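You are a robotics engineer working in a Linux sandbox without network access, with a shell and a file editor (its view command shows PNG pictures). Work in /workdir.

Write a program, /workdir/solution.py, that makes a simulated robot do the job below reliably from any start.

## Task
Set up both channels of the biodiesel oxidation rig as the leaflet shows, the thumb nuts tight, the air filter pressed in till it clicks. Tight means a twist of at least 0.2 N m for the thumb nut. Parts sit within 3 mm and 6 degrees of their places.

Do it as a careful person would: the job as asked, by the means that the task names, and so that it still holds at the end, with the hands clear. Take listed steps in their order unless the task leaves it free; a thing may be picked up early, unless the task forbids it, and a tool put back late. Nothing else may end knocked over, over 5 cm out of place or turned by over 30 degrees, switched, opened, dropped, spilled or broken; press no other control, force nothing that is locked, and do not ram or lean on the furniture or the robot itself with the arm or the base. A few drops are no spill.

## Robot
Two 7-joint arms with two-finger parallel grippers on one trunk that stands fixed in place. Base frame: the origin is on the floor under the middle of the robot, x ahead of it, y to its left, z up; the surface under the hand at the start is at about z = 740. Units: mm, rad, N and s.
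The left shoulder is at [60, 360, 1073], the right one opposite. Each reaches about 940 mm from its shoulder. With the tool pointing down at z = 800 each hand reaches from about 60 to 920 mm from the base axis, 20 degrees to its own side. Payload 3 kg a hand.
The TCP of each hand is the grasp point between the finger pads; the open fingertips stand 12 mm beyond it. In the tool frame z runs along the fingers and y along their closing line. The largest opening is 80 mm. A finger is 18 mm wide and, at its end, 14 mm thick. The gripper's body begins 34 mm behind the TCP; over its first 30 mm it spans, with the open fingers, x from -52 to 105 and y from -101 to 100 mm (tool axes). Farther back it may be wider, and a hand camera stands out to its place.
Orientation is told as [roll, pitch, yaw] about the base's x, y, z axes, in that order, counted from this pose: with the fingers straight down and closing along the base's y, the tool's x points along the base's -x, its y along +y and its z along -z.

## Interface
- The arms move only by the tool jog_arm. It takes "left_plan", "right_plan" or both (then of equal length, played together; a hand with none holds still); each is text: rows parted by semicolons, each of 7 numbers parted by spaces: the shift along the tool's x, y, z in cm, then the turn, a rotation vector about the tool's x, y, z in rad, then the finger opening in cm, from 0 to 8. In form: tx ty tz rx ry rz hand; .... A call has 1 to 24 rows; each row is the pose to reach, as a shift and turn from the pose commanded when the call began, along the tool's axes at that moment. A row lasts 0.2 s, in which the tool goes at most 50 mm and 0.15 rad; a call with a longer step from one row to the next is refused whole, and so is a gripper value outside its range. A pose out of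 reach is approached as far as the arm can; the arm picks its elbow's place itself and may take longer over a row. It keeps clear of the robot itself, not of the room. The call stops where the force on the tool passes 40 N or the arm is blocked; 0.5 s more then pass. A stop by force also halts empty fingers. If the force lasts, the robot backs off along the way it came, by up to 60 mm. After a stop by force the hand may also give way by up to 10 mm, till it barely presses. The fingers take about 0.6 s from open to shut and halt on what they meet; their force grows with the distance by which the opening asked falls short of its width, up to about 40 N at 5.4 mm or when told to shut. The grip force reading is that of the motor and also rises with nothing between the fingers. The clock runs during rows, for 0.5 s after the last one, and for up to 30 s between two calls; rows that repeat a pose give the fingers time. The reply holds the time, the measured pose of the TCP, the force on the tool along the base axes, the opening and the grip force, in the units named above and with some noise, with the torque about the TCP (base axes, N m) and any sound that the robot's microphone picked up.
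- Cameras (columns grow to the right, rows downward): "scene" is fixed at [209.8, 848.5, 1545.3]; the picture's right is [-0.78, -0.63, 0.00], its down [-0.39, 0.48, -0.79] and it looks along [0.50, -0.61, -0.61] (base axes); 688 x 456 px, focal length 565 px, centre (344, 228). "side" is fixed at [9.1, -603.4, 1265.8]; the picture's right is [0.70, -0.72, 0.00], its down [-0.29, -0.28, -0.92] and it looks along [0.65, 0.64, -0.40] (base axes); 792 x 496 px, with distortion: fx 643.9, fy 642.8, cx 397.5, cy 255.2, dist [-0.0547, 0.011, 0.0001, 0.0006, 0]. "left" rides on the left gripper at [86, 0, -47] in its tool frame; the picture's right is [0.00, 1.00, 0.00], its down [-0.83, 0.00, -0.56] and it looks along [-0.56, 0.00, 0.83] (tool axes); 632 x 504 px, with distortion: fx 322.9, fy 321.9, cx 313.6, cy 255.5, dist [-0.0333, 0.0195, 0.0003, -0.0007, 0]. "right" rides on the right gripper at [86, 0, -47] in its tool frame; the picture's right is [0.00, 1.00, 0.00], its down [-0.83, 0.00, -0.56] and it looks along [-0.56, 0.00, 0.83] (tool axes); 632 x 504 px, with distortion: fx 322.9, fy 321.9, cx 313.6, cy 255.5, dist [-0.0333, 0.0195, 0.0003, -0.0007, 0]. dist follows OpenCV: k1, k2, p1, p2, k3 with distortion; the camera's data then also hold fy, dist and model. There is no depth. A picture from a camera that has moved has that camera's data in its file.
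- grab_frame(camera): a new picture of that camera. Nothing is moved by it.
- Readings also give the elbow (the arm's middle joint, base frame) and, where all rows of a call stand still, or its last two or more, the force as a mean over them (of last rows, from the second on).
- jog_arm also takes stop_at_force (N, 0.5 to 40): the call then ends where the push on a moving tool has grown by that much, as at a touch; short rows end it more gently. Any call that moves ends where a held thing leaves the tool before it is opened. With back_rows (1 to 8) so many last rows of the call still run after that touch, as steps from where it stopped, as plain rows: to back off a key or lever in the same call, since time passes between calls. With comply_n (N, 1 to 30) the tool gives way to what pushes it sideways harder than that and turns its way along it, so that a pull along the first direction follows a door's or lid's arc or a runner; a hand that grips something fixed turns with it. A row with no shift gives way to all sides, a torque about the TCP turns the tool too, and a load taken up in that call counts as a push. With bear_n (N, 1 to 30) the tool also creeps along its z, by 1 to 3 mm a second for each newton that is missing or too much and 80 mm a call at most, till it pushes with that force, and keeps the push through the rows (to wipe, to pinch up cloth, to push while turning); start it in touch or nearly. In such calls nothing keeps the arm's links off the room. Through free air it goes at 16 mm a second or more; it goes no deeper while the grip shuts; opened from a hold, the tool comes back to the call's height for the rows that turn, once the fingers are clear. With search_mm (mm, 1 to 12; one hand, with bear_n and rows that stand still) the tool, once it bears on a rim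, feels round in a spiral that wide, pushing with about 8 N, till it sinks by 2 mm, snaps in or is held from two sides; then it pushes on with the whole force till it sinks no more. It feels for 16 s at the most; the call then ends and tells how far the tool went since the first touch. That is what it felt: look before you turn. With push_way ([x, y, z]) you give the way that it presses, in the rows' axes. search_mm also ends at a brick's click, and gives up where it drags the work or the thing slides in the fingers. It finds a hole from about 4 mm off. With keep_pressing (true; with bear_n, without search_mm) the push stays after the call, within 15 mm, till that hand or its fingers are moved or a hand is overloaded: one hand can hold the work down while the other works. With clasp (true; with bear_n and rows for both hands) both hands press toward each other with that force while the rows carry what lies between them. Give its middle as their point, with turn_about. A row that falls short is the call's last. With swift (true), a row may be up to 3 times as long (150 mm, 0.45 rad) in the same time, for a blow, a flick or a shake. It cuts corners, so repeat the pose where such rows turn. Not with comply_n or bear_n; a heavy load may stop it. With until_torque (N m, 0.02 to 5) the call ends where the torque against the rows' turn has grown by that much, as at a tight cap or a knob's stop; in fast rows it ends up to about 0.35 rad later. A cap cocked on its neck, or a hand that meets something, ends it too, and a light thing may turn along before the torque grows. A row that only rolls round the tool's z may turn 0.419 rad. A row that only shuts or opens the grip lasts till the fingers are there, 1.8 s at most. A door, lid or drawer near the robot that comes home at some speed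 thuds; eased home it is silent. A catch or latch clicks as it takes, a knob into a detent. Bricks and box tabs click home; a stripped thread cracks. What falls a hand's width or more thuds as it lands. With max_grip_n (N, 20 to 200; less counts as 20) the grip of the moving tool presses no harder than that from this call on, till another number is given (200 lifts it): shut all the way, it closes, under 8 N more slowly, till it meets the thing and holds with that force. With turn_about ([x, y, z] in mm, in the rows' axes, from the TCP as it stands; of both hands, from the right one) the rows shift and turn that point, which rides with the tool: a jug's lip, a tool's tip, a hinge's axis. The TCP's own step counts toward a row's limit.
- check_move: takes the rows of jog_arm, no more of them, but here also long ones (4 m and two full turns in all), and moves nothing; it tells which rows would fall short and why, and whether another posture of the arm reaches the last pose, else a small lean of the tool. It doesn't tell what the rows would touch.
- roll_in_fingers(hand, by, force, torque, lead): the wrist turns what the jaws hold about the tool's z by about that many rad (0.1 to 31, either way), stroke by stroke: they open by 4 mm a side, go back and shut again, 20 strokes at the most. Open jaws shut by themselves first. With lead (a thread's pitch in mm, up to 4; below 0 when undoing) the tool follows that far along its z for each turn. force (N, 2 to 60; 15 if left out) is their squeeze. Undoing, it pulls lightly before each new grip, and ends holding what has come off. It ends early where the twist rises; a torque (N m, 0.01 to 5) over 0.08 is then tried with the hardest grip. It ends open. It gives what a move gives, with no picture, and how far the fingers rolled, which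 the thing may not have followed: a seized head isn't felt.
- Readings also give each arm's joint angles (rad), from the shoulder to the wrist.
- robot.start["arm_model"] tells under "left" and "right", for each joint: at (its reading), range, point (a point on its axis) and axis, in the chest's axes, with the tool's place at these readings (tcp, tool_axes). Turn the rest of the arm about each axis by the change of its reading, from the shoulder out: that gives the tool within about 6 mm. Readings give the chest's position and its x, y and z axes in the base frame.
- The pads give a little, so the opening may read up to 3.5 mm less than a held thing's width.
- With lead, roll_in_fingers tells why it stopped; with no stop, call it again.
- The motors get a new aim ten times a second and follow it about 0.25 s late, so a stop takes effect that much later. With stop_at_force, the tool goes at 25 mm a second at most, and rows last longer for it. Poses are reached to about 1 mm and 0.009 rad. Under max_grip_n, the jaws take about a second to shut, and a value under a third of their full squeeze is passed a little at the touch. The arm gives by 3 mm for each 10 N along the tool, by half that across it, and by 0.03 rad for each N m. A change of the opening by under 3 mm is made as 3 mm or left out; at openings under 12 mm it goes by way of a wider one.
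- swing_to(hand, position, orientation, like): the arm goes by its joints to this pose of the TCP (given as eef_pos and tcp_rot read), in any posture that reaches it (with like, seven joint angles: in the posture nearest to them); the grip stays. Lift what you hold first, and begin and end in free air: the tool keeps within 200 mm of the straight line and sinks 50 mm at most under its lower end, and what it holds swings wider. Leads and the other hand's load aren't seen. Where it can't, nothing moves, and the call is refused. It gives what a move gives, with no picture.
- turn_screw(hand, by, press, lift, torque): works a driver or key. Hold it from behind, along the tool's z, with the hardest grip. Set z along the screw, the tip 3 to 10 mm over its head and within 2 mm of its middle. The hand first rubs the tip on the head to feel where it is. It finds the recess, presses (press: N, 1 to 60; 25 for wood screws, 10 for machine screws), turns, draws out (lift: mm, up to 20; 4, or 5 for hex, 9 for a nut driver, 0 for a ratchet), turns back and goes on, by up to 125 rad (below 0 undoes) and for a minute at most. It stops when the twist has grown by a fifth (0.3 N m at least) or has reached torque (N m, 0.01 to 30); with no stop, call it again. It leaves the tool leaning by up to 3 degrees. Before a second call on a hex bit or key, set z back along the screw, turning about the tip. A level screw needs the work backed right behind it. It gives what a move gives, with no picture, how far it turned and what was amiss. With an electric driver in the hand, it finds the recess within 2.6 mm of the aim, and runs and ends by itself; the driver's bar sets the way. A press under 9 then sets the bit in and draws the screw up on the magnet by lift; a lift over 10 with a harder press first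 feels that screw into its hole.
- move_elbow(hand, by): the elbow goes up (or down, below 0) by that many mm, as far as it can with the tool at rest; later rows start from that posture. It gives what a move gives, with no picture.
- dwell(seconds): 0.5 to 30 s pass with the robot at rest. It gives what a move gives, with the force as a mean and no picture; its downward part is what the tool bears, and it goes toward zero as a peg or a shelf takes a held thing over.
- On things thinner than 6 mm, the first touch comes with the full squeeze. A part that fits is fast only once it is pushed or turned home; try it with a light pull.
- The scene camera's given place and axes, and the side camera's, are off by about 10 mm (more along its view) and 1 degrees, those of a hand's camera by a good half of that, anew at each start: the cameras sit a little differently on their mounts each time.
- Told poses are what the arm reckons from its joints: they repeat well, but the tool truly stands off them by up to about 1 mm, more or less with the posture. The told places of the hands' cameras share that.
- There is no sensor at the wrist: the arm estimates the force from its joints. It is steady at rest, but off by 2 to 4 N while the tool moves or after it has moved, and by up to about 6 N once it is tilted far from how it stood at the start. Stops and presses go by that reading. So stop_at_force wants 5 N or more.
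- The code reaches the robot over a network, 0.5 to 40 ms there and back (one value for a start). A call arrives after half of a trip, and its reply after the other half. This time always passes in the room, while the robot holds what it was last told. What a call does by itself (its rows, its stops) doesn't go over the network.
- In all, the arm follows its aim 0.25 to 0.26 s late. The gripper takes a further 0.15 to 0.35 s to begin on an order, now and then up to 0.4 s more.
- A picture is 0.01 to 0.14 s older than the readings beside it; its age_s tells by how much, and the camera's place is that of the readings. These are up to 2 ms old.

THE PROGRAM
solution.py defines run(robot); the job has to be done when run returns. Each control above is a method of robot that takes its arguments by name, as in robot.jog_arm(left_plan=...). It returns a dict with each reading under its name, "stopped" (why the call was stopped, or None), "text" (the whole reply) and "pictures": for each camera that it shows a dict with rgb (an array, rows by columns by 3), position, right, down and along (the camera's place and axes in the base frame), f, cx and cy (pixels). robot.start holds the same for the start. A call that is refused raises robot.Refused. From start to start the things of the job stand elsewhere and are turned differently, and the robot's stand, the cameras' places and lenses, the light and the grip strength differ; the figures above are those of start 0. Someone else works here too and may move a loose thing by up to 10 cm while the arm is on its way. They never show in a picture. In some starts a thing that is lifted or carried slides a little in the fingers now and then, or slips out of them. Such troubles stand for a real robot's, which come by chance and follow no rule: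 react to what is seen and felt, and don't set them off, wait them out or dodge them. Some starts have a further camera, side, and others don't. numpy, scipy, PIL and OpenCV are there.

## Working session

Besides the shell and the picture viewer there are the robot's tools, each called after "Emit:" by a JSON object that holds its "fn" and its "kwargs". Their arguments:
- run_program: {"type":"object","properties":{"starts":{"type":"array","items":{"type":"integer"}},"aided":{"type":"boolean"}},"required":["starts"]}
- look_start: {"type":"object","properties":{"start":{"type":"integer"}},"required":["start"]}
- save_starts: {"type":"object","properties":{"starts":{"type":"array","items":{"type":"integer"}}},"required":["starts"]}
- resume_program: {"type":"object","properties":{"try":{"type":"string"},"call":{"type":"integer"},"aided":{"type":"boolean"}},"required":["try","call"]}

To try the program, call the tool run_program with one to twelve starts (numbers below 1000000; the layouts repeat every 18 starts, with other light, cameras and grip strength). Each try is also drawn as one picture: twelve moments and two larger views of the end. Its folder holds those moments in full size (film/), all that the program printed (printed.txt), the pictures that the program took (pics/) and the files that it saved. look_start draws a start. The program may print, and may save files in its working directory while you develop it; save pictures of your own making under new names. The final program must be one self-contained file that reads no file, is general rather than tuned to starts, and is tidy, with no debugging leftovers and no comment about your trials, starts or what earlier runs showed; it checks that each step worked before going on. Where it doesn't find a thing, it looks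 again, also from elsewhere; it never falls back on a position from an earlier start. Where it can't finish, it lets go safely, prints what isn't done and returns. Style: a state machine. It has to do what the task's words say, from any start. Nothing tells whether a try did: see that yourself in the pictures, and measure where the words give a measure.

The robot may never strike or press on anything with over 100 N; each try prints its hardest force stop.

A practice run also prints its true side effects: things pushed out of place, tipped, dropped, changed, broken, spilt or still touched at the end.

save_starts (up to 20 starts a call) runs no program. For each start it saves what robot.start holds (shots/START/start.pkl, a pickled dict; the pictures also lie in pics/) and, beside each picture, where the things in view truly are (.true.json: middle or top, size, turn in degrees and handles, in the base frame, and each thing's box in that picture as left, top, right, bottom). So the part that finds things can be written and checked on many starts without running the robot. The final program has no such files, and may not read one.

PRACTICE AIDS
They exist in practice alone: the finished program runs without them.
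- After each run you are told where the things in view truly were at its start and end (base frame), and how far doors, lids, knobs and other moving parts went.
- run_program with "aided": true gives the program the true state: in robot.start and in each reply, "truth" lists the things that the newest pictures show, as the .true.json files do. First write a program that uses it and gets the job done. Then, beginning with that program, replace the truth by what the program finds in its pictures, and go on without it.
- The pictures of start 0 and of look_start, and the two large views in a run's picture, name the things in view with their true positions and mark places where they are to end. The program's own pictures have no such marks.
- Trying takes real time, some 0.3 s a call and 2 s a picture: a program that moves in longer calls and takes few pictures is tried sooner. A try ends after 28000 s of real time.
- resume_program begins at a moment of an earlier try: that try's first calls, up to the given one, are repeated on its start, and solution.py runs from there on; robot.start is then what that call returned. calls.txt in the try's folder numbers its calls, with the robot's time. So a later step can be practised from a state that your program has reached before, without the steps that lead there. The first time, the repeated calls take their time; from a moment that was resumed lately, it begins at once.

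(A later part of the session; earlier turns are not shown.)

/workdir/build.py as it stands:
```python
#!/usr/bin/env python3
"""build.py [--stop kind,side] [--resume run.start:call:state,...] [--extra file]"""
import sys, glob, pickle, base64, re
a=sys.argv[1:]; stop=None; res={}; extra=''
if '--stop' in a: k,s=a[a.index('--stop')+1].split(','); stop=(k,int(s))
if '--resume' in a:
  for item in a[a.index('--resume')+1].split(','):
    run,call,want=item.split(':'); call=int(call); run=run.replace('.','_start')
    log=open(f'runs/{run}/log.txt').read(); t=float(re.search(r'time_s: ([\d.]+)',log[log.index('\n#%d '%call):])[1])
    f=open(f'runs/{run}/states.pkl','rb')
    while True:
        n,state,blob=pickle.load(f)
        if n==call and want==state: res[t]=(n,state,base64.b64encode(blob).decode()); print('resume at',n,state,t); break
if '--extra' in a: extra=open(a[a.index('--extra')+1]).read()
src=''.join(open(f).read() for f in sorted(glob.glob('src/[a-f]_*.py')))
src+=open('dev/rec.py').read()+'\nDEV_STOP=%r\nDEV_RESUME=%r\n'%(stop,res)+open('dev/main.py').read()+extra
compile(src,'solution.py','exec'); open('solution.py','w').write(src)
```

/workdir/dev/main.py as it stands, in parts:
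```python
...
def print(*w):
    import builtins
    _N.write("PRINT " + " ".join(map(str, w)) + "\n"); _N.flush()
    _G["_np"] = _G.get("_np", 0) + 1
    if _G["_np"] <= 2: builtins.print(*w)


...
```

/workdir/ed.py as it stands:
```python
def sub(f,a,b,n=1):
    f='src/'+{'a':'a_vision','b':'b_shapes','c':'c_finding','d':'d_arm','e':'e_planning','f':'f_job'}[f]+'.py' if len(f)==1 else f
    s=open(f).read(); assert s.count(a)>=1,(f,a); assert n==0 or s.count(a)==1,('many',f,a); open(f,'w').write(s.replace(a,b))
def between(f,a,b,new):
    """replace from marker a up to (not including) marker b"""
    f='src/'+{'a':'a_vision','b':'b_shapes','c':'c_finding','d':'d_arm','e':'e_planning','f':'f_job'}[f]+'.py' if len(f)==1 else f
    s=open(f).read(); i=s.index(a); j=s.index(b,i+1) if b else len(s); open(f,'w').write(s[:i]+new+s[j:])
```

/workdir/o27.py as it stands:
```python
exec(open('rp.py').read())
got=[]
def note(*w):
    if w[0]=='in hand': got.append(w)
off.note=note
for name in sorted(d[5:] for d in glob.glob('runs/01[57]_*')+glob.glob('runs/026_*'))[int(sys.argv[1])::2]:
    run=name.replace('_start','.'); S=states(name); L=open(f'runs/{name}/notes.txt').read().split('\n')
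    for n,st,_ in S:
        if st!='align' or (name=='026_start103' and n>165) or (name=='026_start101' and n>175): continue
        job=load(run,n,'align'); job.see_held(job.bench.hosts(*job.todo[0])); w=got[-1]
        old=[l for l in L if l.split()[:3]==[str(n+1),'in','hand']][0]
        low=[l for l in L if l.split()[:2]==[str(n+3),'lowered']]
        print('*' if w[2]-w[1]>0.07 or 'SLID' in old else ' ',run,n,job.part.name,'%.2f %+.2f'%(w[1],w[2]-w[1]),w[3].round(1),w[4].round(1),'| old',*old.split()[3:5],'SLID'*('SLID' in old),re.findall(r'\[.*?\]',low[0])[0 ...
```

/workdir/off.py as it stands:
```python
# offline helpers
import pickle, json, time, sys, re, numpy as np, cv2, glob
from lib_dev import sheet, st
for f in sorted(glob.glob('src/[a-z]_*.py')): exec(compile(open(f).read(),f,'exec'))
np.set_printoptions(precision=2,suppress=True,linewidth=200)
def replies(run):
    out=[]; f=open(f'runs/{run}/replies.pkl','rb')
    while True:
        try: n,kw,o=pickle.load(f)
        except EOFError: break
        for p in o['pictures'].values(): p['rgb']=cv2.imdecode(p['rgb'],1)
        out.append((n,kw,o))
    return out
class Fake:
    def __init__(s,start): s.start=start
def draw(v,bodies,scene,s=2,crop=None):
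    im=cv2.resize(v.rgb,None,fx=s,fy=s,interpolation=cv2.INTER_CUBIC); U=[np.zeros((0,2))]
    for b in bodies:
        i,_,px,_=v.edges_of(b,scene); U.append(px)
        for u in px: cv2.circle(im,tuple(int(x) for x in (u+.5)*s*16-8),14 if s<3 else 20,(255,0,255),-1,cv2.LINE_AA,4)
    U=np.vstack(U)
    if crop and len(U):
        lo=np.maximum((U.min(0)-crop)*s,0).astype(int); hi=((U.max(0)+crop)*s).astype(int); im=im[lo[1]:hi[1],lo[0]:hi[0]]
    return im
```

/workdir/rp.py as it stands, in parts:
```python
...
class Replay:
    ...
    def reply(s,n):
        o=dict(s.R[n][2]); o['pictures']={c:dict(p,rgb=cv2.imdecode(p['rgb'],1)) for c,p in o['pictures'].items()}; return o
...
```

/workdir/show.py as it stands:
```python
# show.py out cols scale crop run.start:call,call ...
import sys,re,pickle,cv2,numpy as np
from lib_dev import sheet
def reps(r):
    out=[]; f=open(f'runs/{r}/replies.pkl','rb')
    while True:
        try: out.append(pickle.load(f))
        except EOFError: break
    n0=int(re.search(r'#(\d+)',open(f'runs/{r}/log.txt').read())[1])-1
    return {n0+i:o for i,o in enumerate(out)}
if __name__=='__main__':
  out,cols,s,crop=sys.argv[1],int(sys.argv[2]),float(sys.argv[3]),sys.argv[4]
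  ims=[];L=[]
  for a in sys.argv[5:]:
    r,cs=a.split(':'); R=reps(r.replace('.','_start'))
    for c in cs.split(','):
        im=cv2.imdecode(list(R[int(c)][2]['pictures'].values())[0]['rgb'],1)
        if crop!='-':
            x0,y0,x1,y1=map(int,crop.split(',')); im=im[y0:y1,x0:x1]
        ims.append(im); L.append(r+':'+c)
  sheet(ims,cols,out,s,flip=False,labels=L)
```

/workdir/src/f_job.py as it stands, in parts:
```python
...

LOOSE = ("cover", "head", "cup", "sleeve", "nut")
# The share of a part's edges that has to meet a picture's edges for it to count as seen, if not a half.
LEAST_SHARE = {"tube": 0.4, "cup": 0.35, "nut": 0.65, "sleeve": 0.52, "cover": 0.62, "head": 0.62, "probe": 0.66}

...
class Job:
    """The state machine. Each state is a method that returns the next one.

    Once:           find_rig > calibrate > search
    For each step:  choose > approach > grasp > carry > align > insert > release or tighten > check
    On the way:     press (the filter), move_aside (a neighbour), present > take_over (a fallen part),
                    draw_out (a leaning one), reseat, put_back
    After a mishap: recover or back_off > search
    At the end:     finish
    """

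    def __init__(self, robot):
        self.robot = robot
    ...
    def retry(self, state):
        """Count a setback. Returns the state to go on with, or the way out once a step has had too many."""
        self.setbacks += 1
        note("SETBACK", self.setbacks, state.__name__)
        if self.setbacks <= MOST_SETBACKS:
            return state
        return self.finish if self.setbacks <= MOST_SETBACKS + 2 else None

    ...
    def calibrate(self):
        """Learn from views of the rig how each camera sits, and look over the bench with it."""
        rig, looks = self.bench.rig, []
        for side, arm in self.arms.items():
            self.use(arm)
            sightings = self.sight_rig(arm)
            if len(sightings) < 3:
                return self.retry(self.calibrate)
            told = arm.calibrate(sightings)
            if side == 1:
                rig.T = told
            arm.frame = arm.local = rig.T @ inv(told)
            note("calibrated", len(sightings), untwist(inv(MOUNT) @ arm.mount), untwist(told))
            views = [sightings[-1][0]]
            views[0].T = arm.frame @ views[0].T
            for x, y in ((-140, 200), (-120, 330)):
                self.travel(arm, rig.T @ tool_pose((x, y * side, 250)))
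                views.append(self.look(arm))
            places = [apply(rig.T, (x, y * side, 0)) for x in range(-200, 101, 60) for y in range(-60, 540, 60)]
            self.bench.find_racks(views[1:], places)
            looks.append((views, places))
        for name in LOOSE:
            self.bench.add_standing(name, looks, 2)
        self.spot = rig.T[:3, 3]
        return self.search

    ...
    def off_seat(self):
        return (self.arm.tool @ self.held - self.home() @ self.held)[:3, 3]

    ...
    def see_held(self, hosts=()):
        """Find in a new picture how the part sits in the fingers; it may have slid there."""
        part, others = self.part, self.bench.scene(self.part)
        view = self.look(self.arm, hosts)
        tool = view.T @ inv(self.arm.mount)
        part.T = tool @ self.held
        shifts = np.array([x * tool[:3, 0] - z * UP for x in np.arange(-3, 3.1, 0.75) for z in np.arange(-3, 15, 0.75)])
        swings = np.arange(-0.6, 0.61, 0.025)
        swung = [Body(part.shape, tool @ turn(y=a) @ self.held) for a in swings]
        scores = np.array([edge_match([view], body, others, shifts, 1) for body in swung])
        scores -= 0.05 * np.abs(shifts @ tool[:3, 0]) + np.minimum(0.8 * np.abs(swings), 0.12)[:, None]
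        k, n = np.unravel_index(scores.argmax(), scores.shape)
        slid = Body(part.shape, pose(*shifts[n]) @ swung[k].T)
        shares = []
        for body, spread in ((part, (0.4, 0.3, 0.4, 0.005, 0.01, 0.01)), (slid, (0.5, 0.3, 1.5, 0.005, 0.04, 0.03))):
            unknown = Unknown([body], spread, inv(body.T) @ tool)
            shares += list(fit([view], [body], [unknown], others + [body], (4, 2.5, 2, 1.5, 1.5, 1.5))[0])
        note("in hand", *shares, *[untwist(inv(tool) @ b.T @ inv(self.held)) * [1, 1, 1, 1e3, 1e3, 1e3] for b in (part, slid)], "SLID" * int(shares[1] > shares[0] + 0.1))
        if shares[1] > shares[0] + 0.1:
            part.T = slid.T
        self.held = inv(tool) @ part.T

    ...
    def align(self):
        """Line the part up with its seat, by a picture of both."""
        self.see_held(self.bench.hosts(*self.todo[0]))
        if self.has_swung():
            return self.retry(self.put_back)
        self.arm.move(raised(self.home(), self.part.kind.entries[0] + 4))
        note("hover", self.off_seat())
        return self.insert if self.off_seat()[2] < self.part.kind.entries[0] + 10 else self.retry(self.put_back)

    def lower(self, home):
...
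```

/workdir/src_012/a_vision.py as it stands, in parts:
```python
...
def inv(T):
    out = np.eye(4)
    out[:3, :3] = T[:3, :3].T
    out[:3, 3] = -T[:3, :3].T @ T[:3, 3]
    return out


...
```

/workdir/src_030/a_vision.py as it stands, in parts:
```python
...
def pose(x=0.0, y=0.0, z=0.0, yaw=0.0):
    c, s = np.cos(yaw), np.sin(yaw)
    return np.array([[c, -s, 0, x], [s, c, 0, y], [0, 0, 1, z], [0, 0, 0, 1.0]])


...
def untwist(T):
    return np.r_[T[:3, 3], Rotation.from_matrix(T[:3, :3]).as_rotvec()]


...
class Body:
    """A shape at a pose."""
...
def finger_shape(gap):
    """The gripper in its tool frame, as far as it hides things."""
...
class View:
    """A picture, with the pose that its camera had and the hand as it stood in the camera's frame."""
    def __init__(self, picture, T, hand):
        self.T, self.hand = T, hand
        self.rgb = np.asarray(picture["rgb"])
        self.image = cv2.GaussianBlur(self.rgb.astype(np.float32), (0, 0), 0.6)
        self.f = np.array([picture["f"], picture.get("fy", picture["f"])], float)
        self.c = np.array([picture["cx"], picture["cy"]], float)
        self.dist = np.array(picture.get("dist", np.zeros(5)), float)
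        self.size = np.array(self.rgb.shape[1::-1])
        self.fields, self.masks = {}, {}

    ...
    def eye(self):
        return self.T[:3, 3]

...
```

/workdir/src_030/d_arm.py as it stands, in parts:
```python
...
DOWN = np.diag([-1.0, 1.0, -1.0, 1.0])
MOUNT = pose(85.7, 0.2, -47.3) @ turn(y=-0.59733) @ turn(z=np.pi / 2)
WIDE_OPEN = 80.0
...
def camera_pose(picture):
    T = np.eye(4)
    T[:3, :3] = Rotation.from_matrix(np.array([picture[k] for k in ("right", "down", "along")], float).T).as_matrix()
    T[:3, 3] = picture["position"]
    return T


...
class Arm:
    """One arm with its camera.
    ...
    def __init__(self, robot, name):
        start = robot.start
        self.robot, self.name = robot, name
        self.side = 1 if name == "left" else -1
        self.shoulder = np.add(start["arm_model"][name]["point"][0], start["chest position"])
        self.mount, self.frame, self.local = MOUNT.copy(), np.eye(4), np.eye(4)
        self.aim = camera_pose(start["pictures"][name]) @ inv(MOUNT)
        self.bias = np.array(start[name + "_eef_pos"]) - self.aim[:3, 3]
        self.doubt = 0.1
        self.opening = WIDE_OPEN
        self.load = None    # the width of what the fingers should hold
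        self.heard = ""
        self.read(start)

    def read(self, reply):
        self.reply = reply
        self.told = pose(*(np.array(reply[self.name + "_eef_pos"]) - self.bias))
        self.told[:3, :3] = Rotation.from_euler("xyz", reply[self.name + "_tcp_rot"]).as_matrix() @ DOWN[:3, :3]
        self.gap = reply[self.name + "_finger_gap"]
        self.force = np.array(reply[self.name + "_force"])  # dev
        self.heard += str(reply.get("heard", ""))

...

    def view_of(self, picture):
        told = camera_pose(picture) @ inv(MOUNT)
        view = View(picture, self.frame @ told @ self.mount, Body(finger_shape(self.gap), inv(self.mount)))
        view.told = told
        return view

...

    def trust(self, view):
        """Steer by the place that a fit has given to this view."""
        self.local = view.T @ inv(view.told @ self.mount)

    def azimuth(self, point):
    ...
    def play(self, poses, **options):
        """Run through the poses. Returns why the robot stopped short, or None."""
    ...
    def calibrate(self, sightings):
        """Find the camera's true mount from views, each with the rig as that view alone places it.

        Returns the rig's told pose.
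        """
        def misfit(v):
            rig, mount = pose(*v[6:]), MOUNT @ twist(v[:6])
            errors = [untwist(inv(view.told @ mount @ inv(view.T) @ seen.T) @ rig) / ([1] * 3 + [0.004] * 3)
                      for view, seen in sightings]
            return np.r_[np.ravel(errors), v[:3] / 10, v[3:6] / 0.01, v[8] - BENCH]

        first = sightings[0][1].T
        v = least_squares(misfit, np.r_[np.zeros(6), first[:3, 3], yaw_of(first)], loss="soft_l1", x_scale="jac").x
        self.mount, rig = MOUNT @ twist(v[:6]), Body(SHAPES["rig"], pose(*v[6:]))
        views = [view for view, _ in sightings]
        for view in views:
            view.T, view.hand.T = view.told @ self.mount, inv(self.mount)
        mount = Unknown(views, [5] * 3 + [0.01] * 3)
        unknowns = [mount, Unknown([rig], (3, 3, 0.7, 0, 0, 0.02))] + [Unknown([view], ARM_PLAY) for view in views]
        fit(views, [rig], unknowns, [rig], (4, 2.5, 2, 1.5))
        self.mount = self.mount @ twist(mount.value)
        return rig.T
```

```bash
cd /workdir && cp src_030/f_job.py src/f_job.py && python3 - <<'EOF'
from ed import *
sub('f','''        shares = []
        for body, spread in ((part, (0.4, 0.3, 0.4, 0.005, 0.01, 0.01)), (slid, (0.3, 0.3, 1, 0.005, 0.015, 0.01))):
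''','''        shares, turns = [], (0.005, 0.04, 0.03) if part.kind.flat else (0.005, 0.015, 0.01)
        for body, spread in ((part, (0.4, 0.3, 0.4, 0.005, 0.01, 0.01)), (slid, (0.3, 0.3, 1, *turns))):
''')
EOF
sed -i "s/job=load(run,n,'align'); job.see_held/job=load(run,n,'align')\n        if not job.part.kind.flat: continue\n        job.see_held/" o27.py; (python3 o27.py 0 > /tmp/a0.txt & python3 o27.py 1 > /tmp/a1.txt; wait); cat /tmp/a[01].txt | sed 's/  */ /g' > /tmp/o27.txt; wc -l /tmp/o27.txt; grep '^\*' /tmp/o27.txt
```

```text
75 /tmp/o27.txt
* 017.3 352 cover 0.38 +0.47 [-0.2 0. -0.3 0.1 -1.8 -1.8] [ 0. 0. 0. -0.9 -48.2 -29.9] | old 0.38 0.77 SLID [ 1.38 -0.02 3.98]
* 026.102 230 head 0.53 +0.43 [ 0.3 0.2 0.3 -0.1 -2. 4.5] [ 0.1 0. 1.5 -0.5 -64.6 -18.6] | old 0.53 0.83 SLID [ 0.38 -0.04 3.34]
* 026.106 191 head 0.85 +0.08 [-0.1 0. 0.1 0.2 1.1 0.2] [-0.8 0. 0.5 -0. -3.2 0.2] | old 0.85 0.91 [-0.18 0.25 3.9 ]
* 017.8 368 cover 0.39 +0.47 [-0. 0.2 -0.1 -0.3 -0.6 5.1] [ -0. -0.1 -0.1 0.4 -40.3 32.8] | old 0.39 0.74 SLID [ 0.08 -0.61 0.37]
* 017.8 419 head 0.45 +0.25 [ 0.2 0.1 0.2 -0.1 -1. 1.7] [ 0. 0. 1.4 -0.4 -84. -11.8] | old 0.45 0.71 SLID [-0.33 0.79 4.48]
* 026.101 170 cover 0.65 +0.21 [ 0.1 -0.2 -0. 0.2 -9.2 -10.9] [ -0.1 -0. 0.3 -0.1 -24.2 -24.3] | old 0.65 0.72 [-0.69 -1.39 10.83]
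* 026.105 210 head 0.36 +0.50 [ 0.1 0.1 0. 0. -1.1 0.4] [ 0.1 -0. 1. -0.6 -74.9 -16.2] | old 0.36 0.70 SLID [-0.05 0.71 2.21]
```

```bash
cd /workdir && python3 - <<'EOF'
from ed import *
sub('d','MOUNT = pose(85.7, 0.2, -47.3)','MOUNT = pose(85.8, 0, -47.4)')
sub('d','''        self.aim = camera_pose(start["pictures"][name]) @ inv(MOUNT)
        self.bias = np.array(start[name + "_eef_pos"]) - self.aim[:3, 3]
        self.doubt = 0.1
        self.opening = WIDE_OPEN
        self.load = None    # the width of what the fingers should hold
        self.heard = ""
        self.read(start)
''','''        self.offsets, self.covariance = np.zeros(6), np.diag([1.5, 1.5, 0.3, 0.7, 0.7, 0.7]) ** 2
        self.opening = WIDE_OPEN
        self.load = None    # the width of what the fingers should hold
        self.heard = ""
        self.read(start)
        self.reconcile(start["pictures"][name])
        self.aim, self.doubt = self.tool_of(start["pictures"][name]), 0.1
''')
sub('d','''        self.told = pose(*(np.array(reply[self.name + "_eef_pos"]) - self.bias))
''','''        self.told = pose(*reply[self.name + "_eef_pos"])
''')
between('d','    def view_of(self, picture):','    def trust(self, view):','''    def reconcile(self, picture):
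        """Learn how the tool's told place is off the one that follows from the camera's.

        One part of that offset is fixed in the base's frame, the other one turns with the tool.
        """
        tool = camera_pose(picture) @ inv(MOUNT)
        J = np.c_[np.eye(3), tool[:3, :3]]
        gain = self.covariance @ J.T @ inv(J @ self.covariance @ J.T + 0.15 ** 2 * np.eye(3))
        self.offsets += gain @ np.clip(self.reply[self.name + "_eef_pos"] - tool[:3, 3] - J @ self.offsets, -4, 4)
        self.covariance -= gain @ J @ self.covariance

    def tool_of(self, picture):
        """The tool's told pose when this picture was taken."""
        return pose(*self.offsets[:3]) @ camera_pose(picture) @ inv(MOUNT) @ pose(*self.offsets[3:])

    def view_of(self, picture):
        return View(picture, self.frame @ self.tool_of(picture) @ self.mount,
                    Body(finger_shape(self.gap), inv(self.mount)))

    def look(self):
        picture = self.robot.grab_frame(camera=self.name)["pictures"][self.name]
        self.reconcile(picture)
        self.told = self.tool_of(picture)
        return self.view_of(picture)

''')
sub('d','''        self.local = view.T @ inv(view.told @ self.mount)
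''','''        self.local = view.T @ inv(self.tool_of(view.picture) @ self.mount)
''')
sub('d','''            errors = [untwist(inv(view.told @ mount @ inv(view.T) @ seen.T) @ rig) / ([1] * 3 + [0.004] * 3)
                      for view, seen in sightings]
''','''            errors = [untwist(inv(tool @ mount @ inv(view.T) @ seen.T) @ rig) / ([1] * 3 + [0.004] * 3)
                      for tool, (view, seen) in zip(tools, sightings)]
''')
sub('d','''        def misfit(v):
''','''        views = [view for view, _ in sightings]
        tools = [self.tool_of(view.picture) for view in views]

        def misfit(v):
''')
sub('d','''        views = [view for view, _ in sightings]
        for view in views:
            view.T, view.hand.T = view.told @ self.mount, inv(self.mount)
''','''        for view, tool in zip(views, tools):
            view.T, view.hand.T = tool @ self.mount, inv(self.mount)
''')
sub('a','''        self.T, self.hand = T, hand
        self.rgb = np.asarray(picture["rgb"])
''','''        self.picture, self.T, self.hand = picture, T, hand
        self.rgb = np.asarray(picture["rgb"])
''')
sub('f','''        return self.insert if self.off_seat()[2] < self.part.kind.entries[0] + 10 else self.retry(self.put_back)
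''','''        if self.off_seat()[2] > self.part.kind.entries[0] + 10:
            return self.retry(self.put_back)
        return self.thread if self.part.name in EARED else self.insert

    def thread(self):
        """Circle down onto the stud, so that the ear finds it before the plate can swing in the fingers."""
        top, home = self.part.kind.entries[0] + 0.5, self.home()
        angles = np.arange(24) * np.pi / 3
        self.arm.play([pose(0.8 * np.cos(a), 0.8 * np.sin(a), top - a / (2 * np.pi)) @ home for a in angles])
        return self.insert
''')
sub('f','''LOOSE = ("cover", "head", "cup", "sleeve", "nut")
''','''LOOSE = ("cover", "head", "cup", "sleeve", "nut")
EARED = ("cover", "head")
''')
sub('f','''carry > align > insert > release or tighten > check''','''carry > align > (thread) > insert > release or tighten > check''')
sub('f','''            note("calibrated", len(sightings), untwist(inv(MOUNT) @ arm.mount), untwist(told))''','''            note("calibrated", len(sightings), untwist(inv(MOUNT) @ arm.mount), untwist(told), arm.offsets)''')
EOF
grep -n "\.told\|\.rgb" src/*.py; cat src/c_finding.py | sed -n 1,154p
```

```text
src/a_vision.py:235:        self.rgb = np.asarray(picture["rgb"])
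src/a_vision.py:236:        self.image = cv2.GaussianBlur(self.rgb.astype(np.float32), (0, 0), 0.6)
src/a_vision.py:240:        self.size = np.array(self.rgb.shape[1::-1])
src/d_arm.py:75:        self.told = pose(*reply[self.name + "_eef_pos"])
src/d_arm.py:76:        self.told[:3, :3] = Rotation.from_euler("xyz", reply[self.name + "_tcp_rot"]).as_matrix() @ DOWN[:3, :3]
src/d_arm.py:83:        return self.local @ self.told
src/d_arm.py:111:        self.told = self.tool_of(picture)
src/d_arm.py:170:        self.aim, self.doubt = self.told.copy(), 1.0
src/d_arm.py:174:        error = untwist(inv(self.aim) @ self.told)


# ---------------------------------------------------------------- searching pictures for a shape

def grid(half, step, heights=(0.0,)):
    line = np.arange(-np.ceil(half / step), np.ceil(half / step) + 1) * step
    return np.stack(np.meshgrid(line, line, heights), -1).reshape(-1, 3)


def shifted_pixels(view, points, shifts):
    """Where the points show for each of the small shifts."""
    pixels = view.project(points)
    slopes = np.stack([view.project(points + d) - view.project(points - d) for d in 5 * np.eye(3)]) / 10
    return (pixels.ravel() + shifts @ slopes.reshape(3, -1)).reshape(len(shifts), -1, 2)


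def colour_match(views, body, scene, shifts=np.zeros((1, 3))):
    """For each shift of the body, the share of its spots that have its colour."""
    if body.shape.colour is None:
        return np.ones(len(shifts))
    total, count = np.zeros(len(shifts)), 0
    for view in views:
        towards = unit(apply(inv(body.T), view.eye) * (1, 1, 0))
        spots = apply(body.T, body.shape.spots + body.shape.depth * towards)
        spots = spots[view.sees(spots, [b for b in scene if b is not body], through_glass=body.shape.colour != "glass")]
        if len(spots):
            total += view.sample(shifted_pixels(view, spots, shifts), view.mask(body.shape.colour)).sum(1)
            count += len(spots)
    return total / max(count, 1)


def edge_match(views, body, scene, shifts, step):
    """For each shift of the body, how well its edges lie along the pictures' edges."""
    total, count = np.zeros(len(shifts)), 0
    for view in views:
        _, points, _, normals = view.edges_of(body, scene)
        if len(points) < 10:
            continue
        some = np.linspace(0, len(points) - 1, min(len(points), 90)).astype(int)
        points, (nx, ny) = apply(body.T, points[some]), normals[some].T
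        scale = 0.5 * step * view.f[0] / np.linalg.norm(points.mean(0) - view.eye)
        field = view.field(float(np.clip(2 ** np.round(np.log2(scale)), 1, 4)))
        found = view.sample(shifted_pixels(view, points, shifts), field)
        total += found.reshape(len(shifts), -1) @ np.c_[nx * nx - ny * ny, 2 * nx * ny].ravel()
        count += len(points)
    return total / max(count, 50)


def has_colour(views, shape, place, turns, shifts):
    """Whether the shape's colour shows anywhere round this place."""
    if shape.colour is None:
        return True
    middles = np.unique([apply(T, shape.spots.mean(0)).round() for T in turns[::7]], axis=0)
    spots = (place + middles[:, None] + shifts).reshape(-1, 3)
    for view in views:
        pixels = view.project(spots)
        pixels = pixels[view.inside(pixels)]
        if len(pixels) and view.sample(pixels, view.mask(shape.colour)).sum() > 1.5:
            return True
    return False


def guesses(views, shape, scene, places, turns, shifts, step):
    """The two best shifts of each turn at each place, as (score, pose), the best first."""
    found = []
    for place in places:
        for T in turns if has_colour(views, shape, place, turns, shifts) else ():
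            body = Body(shape, pose(*place) @ T)
            colour = colour_match(views, body, scene, shifts)
            some = shifts[colour > 0.3]
            if len(some):
                score = edge_match(views, body, scene, some, step) * np.minimum(0.4 + colour[colour > 0.3], 1)
                for _ in range(2):
                    best = some[score.argmax()]
                    found.append((score.max(), pose(*best) @ body.T))
                    score[np.linalg.norm(some - best, axis=1) < 20] = 0
    return sorted(found, key=lambda guess: -guess[0])


def is_among(T, poses, by_turn):
    return any(np.linalg.norm((T - other)[:3, 3]) < 8 and np.linalg.norm((T - other)[:3, :3]) < by_turn
               for other in poses)


def seek(views, shape, scene, places, turns, half, step, spread, count=1, heights=(0.0,), allowed=None):
    """Up to count bodies of this shape, each within half of one of the places, with their fits' shares."""
    tried, found = [], []
    for score, T in guesses(views, shape, scene, places, turns, grid(half, step, heights), step):
        if len(tried) >= 2 * count + 1 or score < 0.08:
            break
        body = Body(shape, T)
        if is_among(T, tried, 0.6) or (allowed and not allowed(body)):
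            continue
        tried.append(T)
        (share,), (seen,) = fit(views, [body], [Unknown([body], spread)], scene, (2 * step, 1.5 * step, 3, 2, 1.5))
        if seen > 25 and colour_match(views, body, scene)[0] > 0.3:
            found.append((share, body))
    best = []
    for share, body in sorted(found, key=lambda pair: -pair[0]):
        if all(np.linalg.norm((body.T - other.T)[:2, 3]) > 24 for _, other in best):
            best.append((share, body))
    return best[:count]


def refit(view, body, scene, shifts, spread, pivot):
    """Move a body that is nearly in its place onto the picture's edges. Returns the share that meets them."""
    shift = shifts[edge_match([view], body, scene, shifts, 1.5).argmax()]
    frame = room_axes(body, pivot)
    body.T = pose(*shift) @ body.T
    (share,), (seen,) = fit([view], [body], [Unknown([body], spread, frame)], scene, (3, 2.5, 2, 2, 1.5))
    note("refit", share, seen, shift)
    return share if seen > 25 else 0.0


def resting_turns(shape, up):
    """Poses on a level at height 0, all round the vertical, in which this direction of the shape points up."""
    R = np.eye(4)
    R[:3, :3] = Rotation.align_vectors([UP], [unit(np.array(up, float))])[0].as_matrix()
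    R = R @ pose(*-(shape.spots.mean(0) if shape.colour else shape.middle))
    reach = np.linalg.norm(apply(R, shape.skin)[:, :2], axis=1).max()
    yaws = np.linspace(0, 2 * np.pi, int(np.clip(0.8 * reach, 24, 60)), endpoint=False)
    return [pose(z=-apply(R, shape.skin)[:, 2].min(), yaw=yaw) @ R for yaw in yaws]


def room_axes(body, point):
    """The room's axes at this point, in the body's frame."""
    return inv(body.T) @ pose(*point)


def seek_fallen(views, shape, scene, places, ups, allowed):
    """Bodies of this shape that lie with one of these directions up, with their fits' shares."""
    def is_fair(body):
        return allowed(body) and sum(len(view.edges_of(body, scene)[0]) for view in views) > 160

    step = 5 if shape.radius > 25 else 3
    guessed = [guess for up in ups
               for guess in guesses(views, shape, scene, places, resting_turns(shape, up), grid(28, 4), step)]
    tried, found = [], []
    for _, T in sorted(guessed, key=lambda guess: -guess[0])[:1500]:
        body = Body(shape, T)
        if len(tried) >= 50 or is_among(T, tried, 0.3) or not is_fair(body):
            continue
        tried.append(T)
        free = Unknown([body], (4, 4, 1.5, 0.06, 0.06, 0.15), room_axes(body, body.middle))
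        (share,), _ = fit(views, [body], [free], scene, (1.8 * step, 1.4 * step, step, 3, 2, 1.5))
        if colour_match(views, body, scene)[0] > 0.3 and is_fair(body):
            found.append((share, body))
    return found


def evidence(views, body, scene):
    """How strongly the views speak for a body: the more of it they show, the more its fit counts."""
    (share,), (seen,) = fit(views, [body], [], scene, (1.5,))
    return (share - 0.2) * np.sqrt(seen) * min(0.4 + colour_match(views, body, scene)[0], 1)
```

```bash
cd /workdir && cat > o28.py <<'EOF'
exec(open('rp.py').read())
for name in ('026_start103','026_start106'):
    R=reps(name); rob=Replay(R,0); rob.start=rob.reply(0); arm=Arm(rob,'right'); k=0
    for n in sorted(R)[1:160]:
        nm,kw,o=R[n]
        if nm=='jog_arm' and 'right_plan' in kw: arm.read(o)
        if nm=='grab_frame' and kw['camera']=='right':
            before=arm.told; rob.n=n-1; arm.look(); k+=1
            if k<7 or k%6==0: print(name,n,arm.offsets,'resid',(before-arm.told)[:3,3])
EOF
python3 o28.py && python3 build.py && python3 tidy.py
```

```text
026_start103 16 [ 1.17 -0.56  0.13 -0.58 -0.31 -0.72] resid [-0.02 -0.01  0.01]
026_start103 18 [ 0.82 -0.74 -0.02 -0.74  0.06 -0.85] resid [-0.16  0.12 -0.1 ]
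026_start103 20 [ 0.47 -0.4  -0.33 -1.19 -0.18 -1.07] resid [-0.13  0.24 -0.16]
026_start103 22 [ 0.45 -0.41 -0.29 -1.18 -0.2  -1.06] resid [-0.09 -0.1   0.13]
026_start103 24 [ 0.44 -0.4  -0.28 -1.16 -0.2  -1.04] resid [-0.1   0.08 -0.05]
026_start103 26 [ 0.43 -0.41 -0.3  -1.17 -0.2  -1.  ] resid [ 0.04 -0.03 -0.32]
026_start103 57 [ 0.5  -0.51 -0.26 -1.15 -0.09 -1.05] resid [-0.04  0.05  0.3 ]
026_start103 78 [ 0.42 -0.5  -0.23 -1.21 -0.05 -0.99] resid [-0.07  0.5  -0.2 ]
026_start103 152 [ 0.45 -0.52 -0.24 -1.21 -0.02 -0.96] resid [0.34 0.03 0.13]
026_start106 16 [ 1.06  0.13 -0.05  0.18 -0.4   0.27] resid [-0.01  0.03  0.08]
026_start106 18 [ 0.73 -0.   -0.15 -0.   -0.12  0.14] resid [-0.13  0.07  0.03]
026_start106 20 [ 0.79 -0.03 -0.09  0.06 -0.09  0.09] resid [ 0.   -0.02  0.32]
026_start106 22 [ 0.87 -0.04 -0.18  0.   -0.07 -0.06] resid [0.36 0.03 0.18]
026_start106 24 [ 0.89 -0.01 -0.22 -0.   -0.03 -0.09] resid [0.09 0.25 0.  ]
026_start106 26 [ 0.9  -0.   -0.23 -0.01 -0.02 -0.09] resid [ 0.05  0.08 -0.14]
026_start106 57 [ 0.89  0.01 -0.23 -0.03 -0.05 -0.08] resid [ 0.08 -0.29 -0.15]
026_start106 135 [ 0.83  0.02 -0.21 -0.05 -0.03 -0.07] resid [-0.04  0.16 -0.15]
026_start106 154 [ 0.86  0.03 -0.24 -0.02 -0.02 -0.06] resid [0.2  0.03 0.01]
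2071 lines; long: []
```

Emit:
{"fn": "run_program", "kwargs": {"starts": [103,108,109,110,111,112,113,114]}}

```text
start 103: the program ran to its end; ended at 975 s after 359 calls; force stops 0; side effects: none; picture: runs/031_start103/film.png
truly, at the start (base frame, mm): heat sleeve middle [665.0, 243.0, 769.0], turned -82.0 degrees; reaction tube middle [775.0, 407.0, 806.0], turned -90.0 degrees; measuring cup middle [671.0, 421.0, 775.0], turned -60.0 degrees; cup cover middle [581.0, 280.0, 752.0], turned -102.0 degrees; tube head middle [587.0, 181.0, 747.0], turned 119.0 degrees; air lance middle [780.0, 300.0, 817.0], turned 0.0 degrees; electrode middle [757.0, -160.0, 788.0], turned -90.0 degrees; vapour bridge middle [807.0, -190.0, 796.0], turned -90.0 degrees; heat sleeve middle [685.0, -133.0, 769.0], turned -97.0 degrees; reaction tube middle [775.0, 347.0, 806.0], turned -90.0 degrees; measuring cup middle [603.0, -292.0, 775.0], turned -99.0 degrees; cup cover middle [599.0, -190.0, 752.0], turned 113.0 degrees; tube head middle [557.0, -94.0, 747.0], turned -74.0 degrees; air lance middle [780.0, 258.0, 817.0], turned 0.0 degrees; electrode middle [757.0, -210.0, 788.0], turned -90.0 degrees; vapour bridge middle [807.0, -290.0, 796.0], turned -90.0 degrees
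truly, at the end (base frame, mm): heat sleeve middle [725.0, 92.0, 779.0], turned -118.0 degrees; reaction tube middle [724.0, 92.0, 813.0], turned -157.0 degrees; measuring cup middle [725.0, 166.0, 830.0], turned -115.0 degrees; cup cover middle [724.0, 156.0, 870.0], turned -90.0 degrees; tube head middle [724.0, 104.0, 874.0], turned 89.0 degrees; air lance middle [750.0, 85.0, 850.0], turned 0.0 degrees; electrode middle [724.0, 176.0, 857.0], turned -72.0 degrees; vapour bridge middle [724.0, 127.0, 895.0], turned -90.0 degrees; heat sleeve middle [725.0, 8.0, 779.0], turned -130.0 degrees; reaction tube middle [724.0, 7.0, 813.0], turned -75.0 degrees; measuring cup middle [725.0, -67.0, 830.0], turned -56.0 degrees; cup cover middle [725.0, -56.0, 870.0], turned 89.0 degrees; tube head middle [725.0, -5.0, 874.0], turned -90.0 degrees; air lance middle [750.0, 15.0, 850.0], turned 0.0 degrees; electrode middle [724.0, -77.0, 857.0], turned -21.0 degrees; vapour bridge middle [725.0, -28.0, 895.0], turned 90.0 degrees

start 108: the program ran to its end; ended at 1043 s after 378 calls; force stops 0; side effects: none; picture: runs/031_start108/film.png
truly, at the start (base frame, mm): heat sleeve middle [668.0, 232.0, 769.0], turned -104.0 degrees; reaction tube middle [775.0, 407.0, 806.0], turned -90.0 degrees; measuring cup middle [609.0, 402.0, 775.0], turned -86.0 degrees; cup cover middle [580.0, 318.0, 752.0], turned -95.0 degrees; tube head middle [568.0, 178.0, 747.0], turned 124.0 degrees; air lance middle [780.0, 300.0, 817.0], turned 0.0 degrees; electrode middle [757.0, -160.0, 788.0], turned -90.0 degrees; vapour bridge middle [807.0, -190.0, 796.0], turned -90.0 degrees; heat sleeve middle [686.0, -180.0, 769.0], turned -109.0 degrees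; reaction tube middle [775.0, 347.0, 806.0], turned -90.0 degrees; measuring cup middle [596.0, -307.0, 775.0], turned -93.0 degrees; cup cover middle [591.0, -207.0, 752.0], turned 109.0 degrees; tube head middle [605.0, -97.0, 747.0], turned -49.0 degrees; air lance middle [780.0, 258.0, 817.0], turned 0.0 degrees; electrode middle [757.0, -210.0, 788.0], turned -90.0 degrees; vapour bridge middle [807.0, -290.0, 796.0], turned -90.0 degrees
truly, at the end (base frame, mm): heat sleeve middle [725.0, 92.0, 779.0], turned -71.0 degrees; reaction tube middle [725.0, 91.0, 813.0], turned -157.0 degrees; measuring cup middle [726.0, 167.0, 830.0], turned -143.0 degrees; cup cover middle [726.0, 156.0, 870.0], turned -91.0 degrees; tube head middle [725.0, 104.0, 874.0], turned 88.0 degrees; air lance middle [750.0, 85.0, 850.0], turned 1.0 degrees; electrode middle [726.0, 176.0, 857.0], turned -125.0 degrees; vapour bridge middle [725.0, 127.0, 895.0], turned -91.0 degrees; heat sleeve middle [725.0, 8.0, 779.0], turned -62.0 degrees; reaction tube middle [726.0, 8.0, 813.0], turned -76.0 degrees; measuring cup middle [725.0, -67.0, 830.0], turned -49.0 degrees; cup cover middle [725.0, -57.0, 870.0], turned 90.0 degrees; tube head middle [726.0, -4.0, 874.0], turned -90.0 degrees; air lance middle [750.0, 15.0, 850.0], turned 0.0 degrees; electrode middle [725.0, -76.0, 857.0], turned -22.0 degrees; vapour bridge middle [725.0, -27.0, 895.0], turned 89.0 degrees

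start 109: the program ran to its end; ended at 949 s after 347 calls; force stops 0; side effects: none; picture: runs/031_start109/film.png
truly, at the start (base frame, mm): heat sleeve middle [688.0, 246.0, 769.0], turned -97.0 degrees; reaction tube middle [775.0, 407.0, 806.0], turned -90.0 degrees; measuring cup middle [652.0, 408.0, 775.0], turned -83.0 degrees; cup cover middle [592.0, 290.0, 752.0], turned -106.0 degrees; tube head middle [563.0, 179.0, 747.0], turned 112.0 degrees; air lance middle [780.0, 300.0, 817.0], turned 0.0 degrees; electrode middle [757.0, -160.0, 788.0], turned -90.0 degrees; vapour bridge middle [807.0, -190.0, 796.0], turned -90.0 degrees; heat sleeve middle [682.0, -164.0, 769.0], turned -86.0 degrees; reaction tube middle [775.0, 347.0, 806.0], turned -90.0 degrees; measuring cup middle [635.0, -313.0, 775.0], turned -94.0 degrees; cup cover middle [590.0, -179.0, 752.0], turned 67.0 degrees; tube head middle [586.0, -79.0, 747.0], turned -89.0 degrees; air lance middle [780.0, 258.0, 817.0], turned 0.0 degrees; electrode middle [757.0, -210.0, 788.0], turned -90.0 degrees; vapour bridge middle [807.0, -290.0, 796.0], turned -90.0 degrees
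truly, at the end (base frame, mm): heat sleeve middle [725.0, 93.0, 779.0], turned 140.0 degrees; reaction tube middle [726.0, 92.0, 813.0], turned -155.0 degrees; measuring cup middle [725.0, 167.0, 830.0], turned -141.0 degrees; cup cover middle [726.0, 156.0, 870.0], turned -90.0 degrees; tube head middle [725.0, 105.0, 874.0], turned 89.0 degrees; air lance middle [750.0, 85.0, 850.0], turned -1.0 degrees; electrode middle [726.0, 176.0, 857.0], turned -125.0 degrees; vapour bridge middle [726.0, 127.0, 895.0], turned -90.0 degrees; heat sleeve middle [725.0, 8.0, 779.0], turned -41.0 degrees; reaction tube middle [725.0, 8.0, 813.0], turned -75.0 degrees; measuring cup middle [726.0, -67.0, 830.0], turned -47.0 degrees; cup cover middle [726.0, -55.0, 870.0], turned 91.0 degrees; tube head middle [725.0, -5.0, 874.0], turned -90.0 degrees; air lance middle [751.0, 15.0, 850.0], turned 0.0 degrees; electrode middle [726.0, -76.0, 857.0], turned -19.0 degrees; vapour bridge middle [725.0, -27.0, 895.0], turned 91.0 degrees

start 110: the program ran to its end; ended at 935 s after 342 calls; force stops 0; side effects: none; picture: runs/031_start110/film.png
truly, at the start (base frame, mm): heat sleeve middle [704.0, 276.0, 769.0], turned -101.0 degrees; reaction tube middle [775.0, 407.0, 806.0], turned -90.0 degrees; measuring cup middle [646.0, 418.0, 775.0], turned -111.0 degrees; cup cover middle [612.0, 293.0, 752.0], turned -89.0 degrees; tube head middle [557.0, 164.0, 747.0], turned 91.0 degrees; air lance middle [780.0, 300.0, 817.0], turned 0.0 degrees; electrode middle [757.0, -160.0, 788.0], turned -90.0 degrees; vapour bridge middle [807.0, -190.0, 796.0], turned -90.0 degrees; heat sleeve middle [696.0, -159.0, 769.0], turned -92.0 degrees; reaction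 tube middle [775.0, 347.0, 806.0], turned -90.0 degrees; measuring cup middle [673.0, -238.0, 775.0], turned -93.0 degrees; cup cover middle [592.0, -223.0, 752.0], turned 95.0 degrees; tube head middle [579.0, -71.0, 747.0], turned -60.0 degrees; air lance middle [780.0, 258.0, 817.0], turned 0.0 degrees; electrode middle [757.0, -210.0, 788.0], turned -90.0 degrees; vapour bridge middle [807.0, -290.0, 796.0], turned -90.0 degrees
truly, at the end (base frame, mm): heat sleeve middle [725.0, 92.0, 779.0], turned 167.0 degrees; reaction tube middle [725.0, 91.0, 813.0], turned -157.0 degrees; measuring cup middle [725.0, 167.0, 830.0], turned -168.0 degrees; cup cover middle [725.0, 156.0, 870.0], turned -90.0 degrees; tube head middle [725.0, 104.0, 874.0], turned 89.0 degrees; air lance middle [751.0, 85.0, 850.0], turned 0.0 degrees; electrode middle [726.0, 176.0, 857.0], turned -72.0 degrees; vapour bridge middle [725.0, 127.0, 895.0], turned -90.0 degrees; heat sleeve middle [725.0, 8.0, 779.0], turned -48.0 degrees; reaction tube middle [724.0, 7.0, 813.0], turned -76.0 degrees; measuring cup middle [725.0, -67.0, 830.0], turned -51.0 degrees; cup cover middle [725.0, -56.0, 870.0], turned 89.0 degrees; tube head middle [725.0, -5.0, 874.0], turned -91.0 degrees; air lance middle [751.0, 15.0, 850.0], turned 0.0 degrees; electrode middle [725.0, -76.0, 857.0], turned -22.0 degrees; vapour bridge middle [725.0, -27.0, 895.0], turned 90.0 degrees

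start 111: the program ran to its end; ended at 969 s after 361 calls; force stops 0; side effects: none; picture: runs/031_start111/film.png
truly, at the start (base frame, mm): heat sleeve middle [681.0, 238.0, 769.0], turned -102.0 degrees; reaction tube middle [775.0, 407.0, 806.0], turned -90.0 degrees; measuring cup middle [644.0, 427.0, 775.0], turned -82.0 degrees; cup cover middle [585.0, 276.0, 752.0], turned -104.0 degrees; tube head middle [559.0, 165.0, 747.0], turned 98.0 degrees; air lance middle [780.0, 300.0, 817.0], turned 0.0 degrees; electrode middle [757.0, -160.0, 788.0], turned -90.0 degrees; vapour bridge middle [807.0, -190.0, 796.0], turned -90.0 degrees; heat sleeve middle [679.0, -149.0, 769.0], turned -83.0 degrees; reaction tube middle [775.0, 347.0, 806.0], turned -90.0 degrees; measuring cup middle [649.0, -310.0, 775.0], turned -93.0 degrees; cup cover middle [598.0, -186.0, 752.0], turned 85.0 degrees; tube head middle [606.0, -71.0, 747.0], turned -83.0 degrees; air lance middle [780.0, 258.0, 817.0], turned 0.0 degrees; electrode middle [757.0, -210.0, 788.0], turned -90.0 degrees; vapour bridge middle [807.0, -290.0, 796.0], turned -90.0 degrees
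truly, at the end (base frame, mm): heat sleeve middle [725.0, 92.0, 779.0], turned -159.0 degrees; reaction tube middle [725.0, 92.0, 813.0], turned -157.0 degrees; measuring cup middle [725.0, 167.0, 830.0], turned -141.0 degrees; cup cover middle [726.0, 155.0, 870.0], turned -90.0 degrees; tube head middle [725.0, 104.0, 874.0], turned 89.0 degrees; air lance middle [750.0, 85.0, 850.0], turned 0.0 degrees; electrode middle [726.0, 175.0, 857.0], turned -128.0 degrees; vapour bridge middle [726.0, 126.0, 895.0], turned -91.0 degrees; heat sleeve middle [725.0, 8.0, 779.0], turned 29.0 degrees; reaction tube middle [726.0, 8.0, 813.0], turned -76.0 degrees; measuring cup middle [724.0, -67.0, 830.0], turned -44.0 degrees; cup cover middle [724.0, -56.0, 870.0], turned 88.0 degrees; tube head middle [726.0, -4.0, 874.0], turned -91.0 degrees; air lance middle [751.0, 15.0, 850.0], turned -1.0 degrees; electrode middle [724.0, -76.0, 857.0], turned -24.0 degrees; vapour bridge middle [725.0, -27.0, 895.0], turned 88.0 degrees

start 112: the program ran to its end; ended at 934 s after 344 calls; force stops 0; side effects: none; picture: runs/031_start112/film.png
truly, at the start (base frame, mm): heat sleeve middle [691.0, 228.0, 769.0], turned -117.0 degrees; reaction tube middle [775.0, 407.0, 806.0], turned -90.0 degrees; measuring cup middle [629.0, 396.0, 775.0], turned -110.0 degrees; cup cover middle [607.0, 284.0, 752.0], turned -98.0 degrees; tube head middle [564.0, 177.0, 747.0], turned 90.0 degrees; air lance middle [780.0, 300.0, 817.0], turned 0.0 degrees; electrode middle [757.0, -160.0, 788.0], turned -90.0 degrees; vapour bridge middle [807.0, -190.0, 796.0], turned -90.0 degrees; heat sleeve middle [694.0, -170.0, 769.0], turned -64.0 degrees; reaction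 tube middle [775.0, 347.0, 806.0], turned -90.0 degrees; measuring cup middle [634.0, -325.0, 775.0], turned -76.0 degrees; cup cover middle [590.0, -179.0, 752.0], turned 102.0 degrees; tube head middle [573.0, -52.0, 747.0], turned -58.0 degrees; air lance middle [780.0, 258.0, 817.0], turned 0.0 degrees; electrode middle [757.0, -210.0, 788.0], turned -90.0 degrees; vapour bridge middle [807.0, -290.0, 796.0], turned -90.0 degrees
truly, at the end (base frame, mm): heat sleeve middle [725.0, 92.0, 779.0], turned -88.0 degrees; reaction tube middle [725.0, 92.0, 813.0], turned -158.0 degrees; measuring cup middle [725.0, 167.0, 830.0], turned -165.0 degrees; cup cover middle [725.0, 157.0, 870.0], turned -90.0 degrees; tube head middle [725.0, 105.0, 874.0], turned 90.0 degrees; air lance middle [750.0, 85.0, 850.0], turned 1.0 degrees; electrode middle [725.0, 176.0, 857.0], turned -72.0 degrees; vapour bridge middle [725.0, 127.0, 895.0], turned -90.0 degrees; heat sleeve middle [725.0, 8.0, 779.0], turned -19.0 degrees; reaction tube middle [725.0, 8.0, 813.0], turned -75.0 degrees; measuring cup middle [725.0, -67.0, 830.0], turned -28.0 degrees; cup cover middle [726.0, -56.0, 870.0], turned 90.0 degrees; tube head middle [725.0, -4.0, 874.0], turned -90.0 degrees; air lance middle [750.0, 15.0, 850.0], turned 0.0 degrees; electrode middle [726.0, -76.0, 857.0], turned -22.0 degrees; vapour bridge middle [726.0, -27.0, 895.0], turned 90.0 degrees

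start 113: the program ran to its end; ended at 937 s after 340 calls; force stops 0; side effects: none; picture: runs/031_start113/film.png
truly, at the start (base frame, mm): heat sleeve middle [696.0, 230.0, 769.0], turned -96.0 degrees; reaction tube middle [775.0, 407.0, 806.0], turned -90.0 degrees; measuring cup middle [664.0, 321.0, 775.0], turned -70.0 degrees; cup cover middle [584.0, 336.0, 752.0], turned -93.0 degrees; tube head middle [570.0, 199.0, 747.0], turned 110.0 degrees; air lance middle [780.0, 300.0, 817.0], turned 0.0 degrees; electrode middle [757.0, -160.0, 788.0], turned -90.0 degrees; vapour bridge middle [807.0, -190.0, 796.0], turned -90.0 degrees; heat sleeve middle [702.0, -168.0, 769.0], turned -95.0 degrees; reaction tube middle [775.0, 347.0, 806.0], turned -90.0 degrees; measuring cup middle [655.0, -291.0, 775.0], turned -79.0 degrees; cup cover middle [618.0, -184.0, 752.0], turned 97.0 degrees; tube head middle [563.0, -56.0, 747.0], turned -109.0 degrees; air lance middle [780.0, 258.0, 817.0], turned 0.0 degrees; electrode middle [757.0, -210.0, 788.0], turned -90.0 degrees; vapour bridge middle [807.0, -290.0, 796.0], turned -90.0 degrees
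truly, at the end (base frame, mm): heat sleeve middle [725.0, 92.0, 779.0], turned -63.0 degrees; reaction tube middle [726.0, 92.0, 813.0], turned -157.0 degrees; measuring cup middle [726.0, 167.0, 830.0], turned -122.0 degrees; cup cover middle [726.0, 156.0, 870.0], turned -91.0 degrees; tube head middle [725.0, 104.0, 874.0], turned 91.0 degrees; air lance middle [751.0, 85.0, 850.0], turned 0.0 degrees; electrode middle [727.0, 176.0, 857.0], turned -135.0 degrees; vapour bridge middle [726.0, 127.0, 895.0], turned -91.0 degrees; heat sleeve middle [725.0, 8.0, 779.0], turned -50.0 degrees; reaction tube middle [725.0, 8.0, 813.0], turned -75.0 degrees; measuring cup middle [725.0, -67.0, 830.0], turned -36.0 degrees; cup cover middle [724.0, -56.0, 870.0], turned 90.0 degrees; tube head middle [725.0, -5.0, 874.0], turned -90.0 degrees; air lance middle [750.0, 15.0, 850.0], turned 0.0 degrees; electrode middle [725.0, -76.0, 857.0], turned -23.0 degrees; vapour bridge middle [725.0, -28.0, 895.0], turned 90.0 degrees

start 114: the program ran to its end; ended at 976 s after 367 calls; force stops 0; side effects: none; picture: runs/031_start114/film.png
truly, at the start (base frame, mm): heat sleeve middle [693.0, 241.0, 769.0], turned -76.0 degrees; reaction tube middle [775.0, 407.0, 806.0], turned -90.0 degrees; measuring cup middle [616.0, 426.0, 775.0], turned -99.0 degrees; cup cover middle [613.0, 332.0, 752.0], turned -94.0 degrees; tube head middle [618.0, 229.0, 747.0], turned 76.0 degrees; air lance middle [780.0, 300.0, 817.0], turned 0.0 degrees; electrode middle [757.0, -160.0, 788.0], turned -90.0 degrees; vapour bridge middle [807.0, -190.0, 796.0], turned -90.0 degrees; heat sleeve middle [659.0, -181.0, 769.0], turned -84.0 degrees; reaction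 tube middle [775.0, 347.0, 806.0], turned -90.0 degrees; measuring cup middle [684.0, -292.0, 775.0], turned -123.0 degrees; cup cover middle [586.0, -248.0, 752.0], turned 88.0 degrees; tube head middle [559.0, -56.0, 747.0], turned -77.0 degrees; air lance middle [780.0, 258.0, 817.0], turned 0.0 degrees; electrode middle [757.0, -210.0, 788.0], turned -90.0 degrees; vapour bridge middle [807.0, -290.0, 796.0], turned -90.0 degrees
truly, at the end (base frame, mm): heat sleeve middle [725.0, 93.0, 779.0], turned 155.0 degrees; reaction tube middle [725.0, 93.0, 813.0], turned -157.0 degrees; measuring cup middle [725.0, 167.0, 830.0], turned -160.0 degrees; cup cover middle [726.0, 156.0, 870.0], turned -91.0 degrees; tube head middle [725.0, 105.0, 874.0], turned 89.0 degrees; air lance middle [751.0, 85.0, 850.0], turned -1.0 degrees; electrode middle [726.0, 176.0, 857.0], turned -72.0 degrees; vapour bridge middle [726.0, 127.0, 895.0], turned -90.0 degrees; heat sleeve middle [725.0, 8.0, 779.0], turned -40.0 degrees; reaction tube middle [725.0, 8.0, 813.0], turned -74.0 degrees; measuring cup middle [725.0, -67.0, 830.0], turned -80.0 degrees; cup cover middle [725.0, -56.0, 870.0], turned 89.0 degrees; tube head middle [725.0, -5.0, 874.0], turned -91.0 degrees; air lance middle [751.0, 15.0, 850.0], turned 1.0 degrees; electrode middle [725.0, -76.0, 857.0], turned -22.0 degrees; vapour bridge middle [725.0, -27.0, 895.0], turned 89.0 degrees
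```

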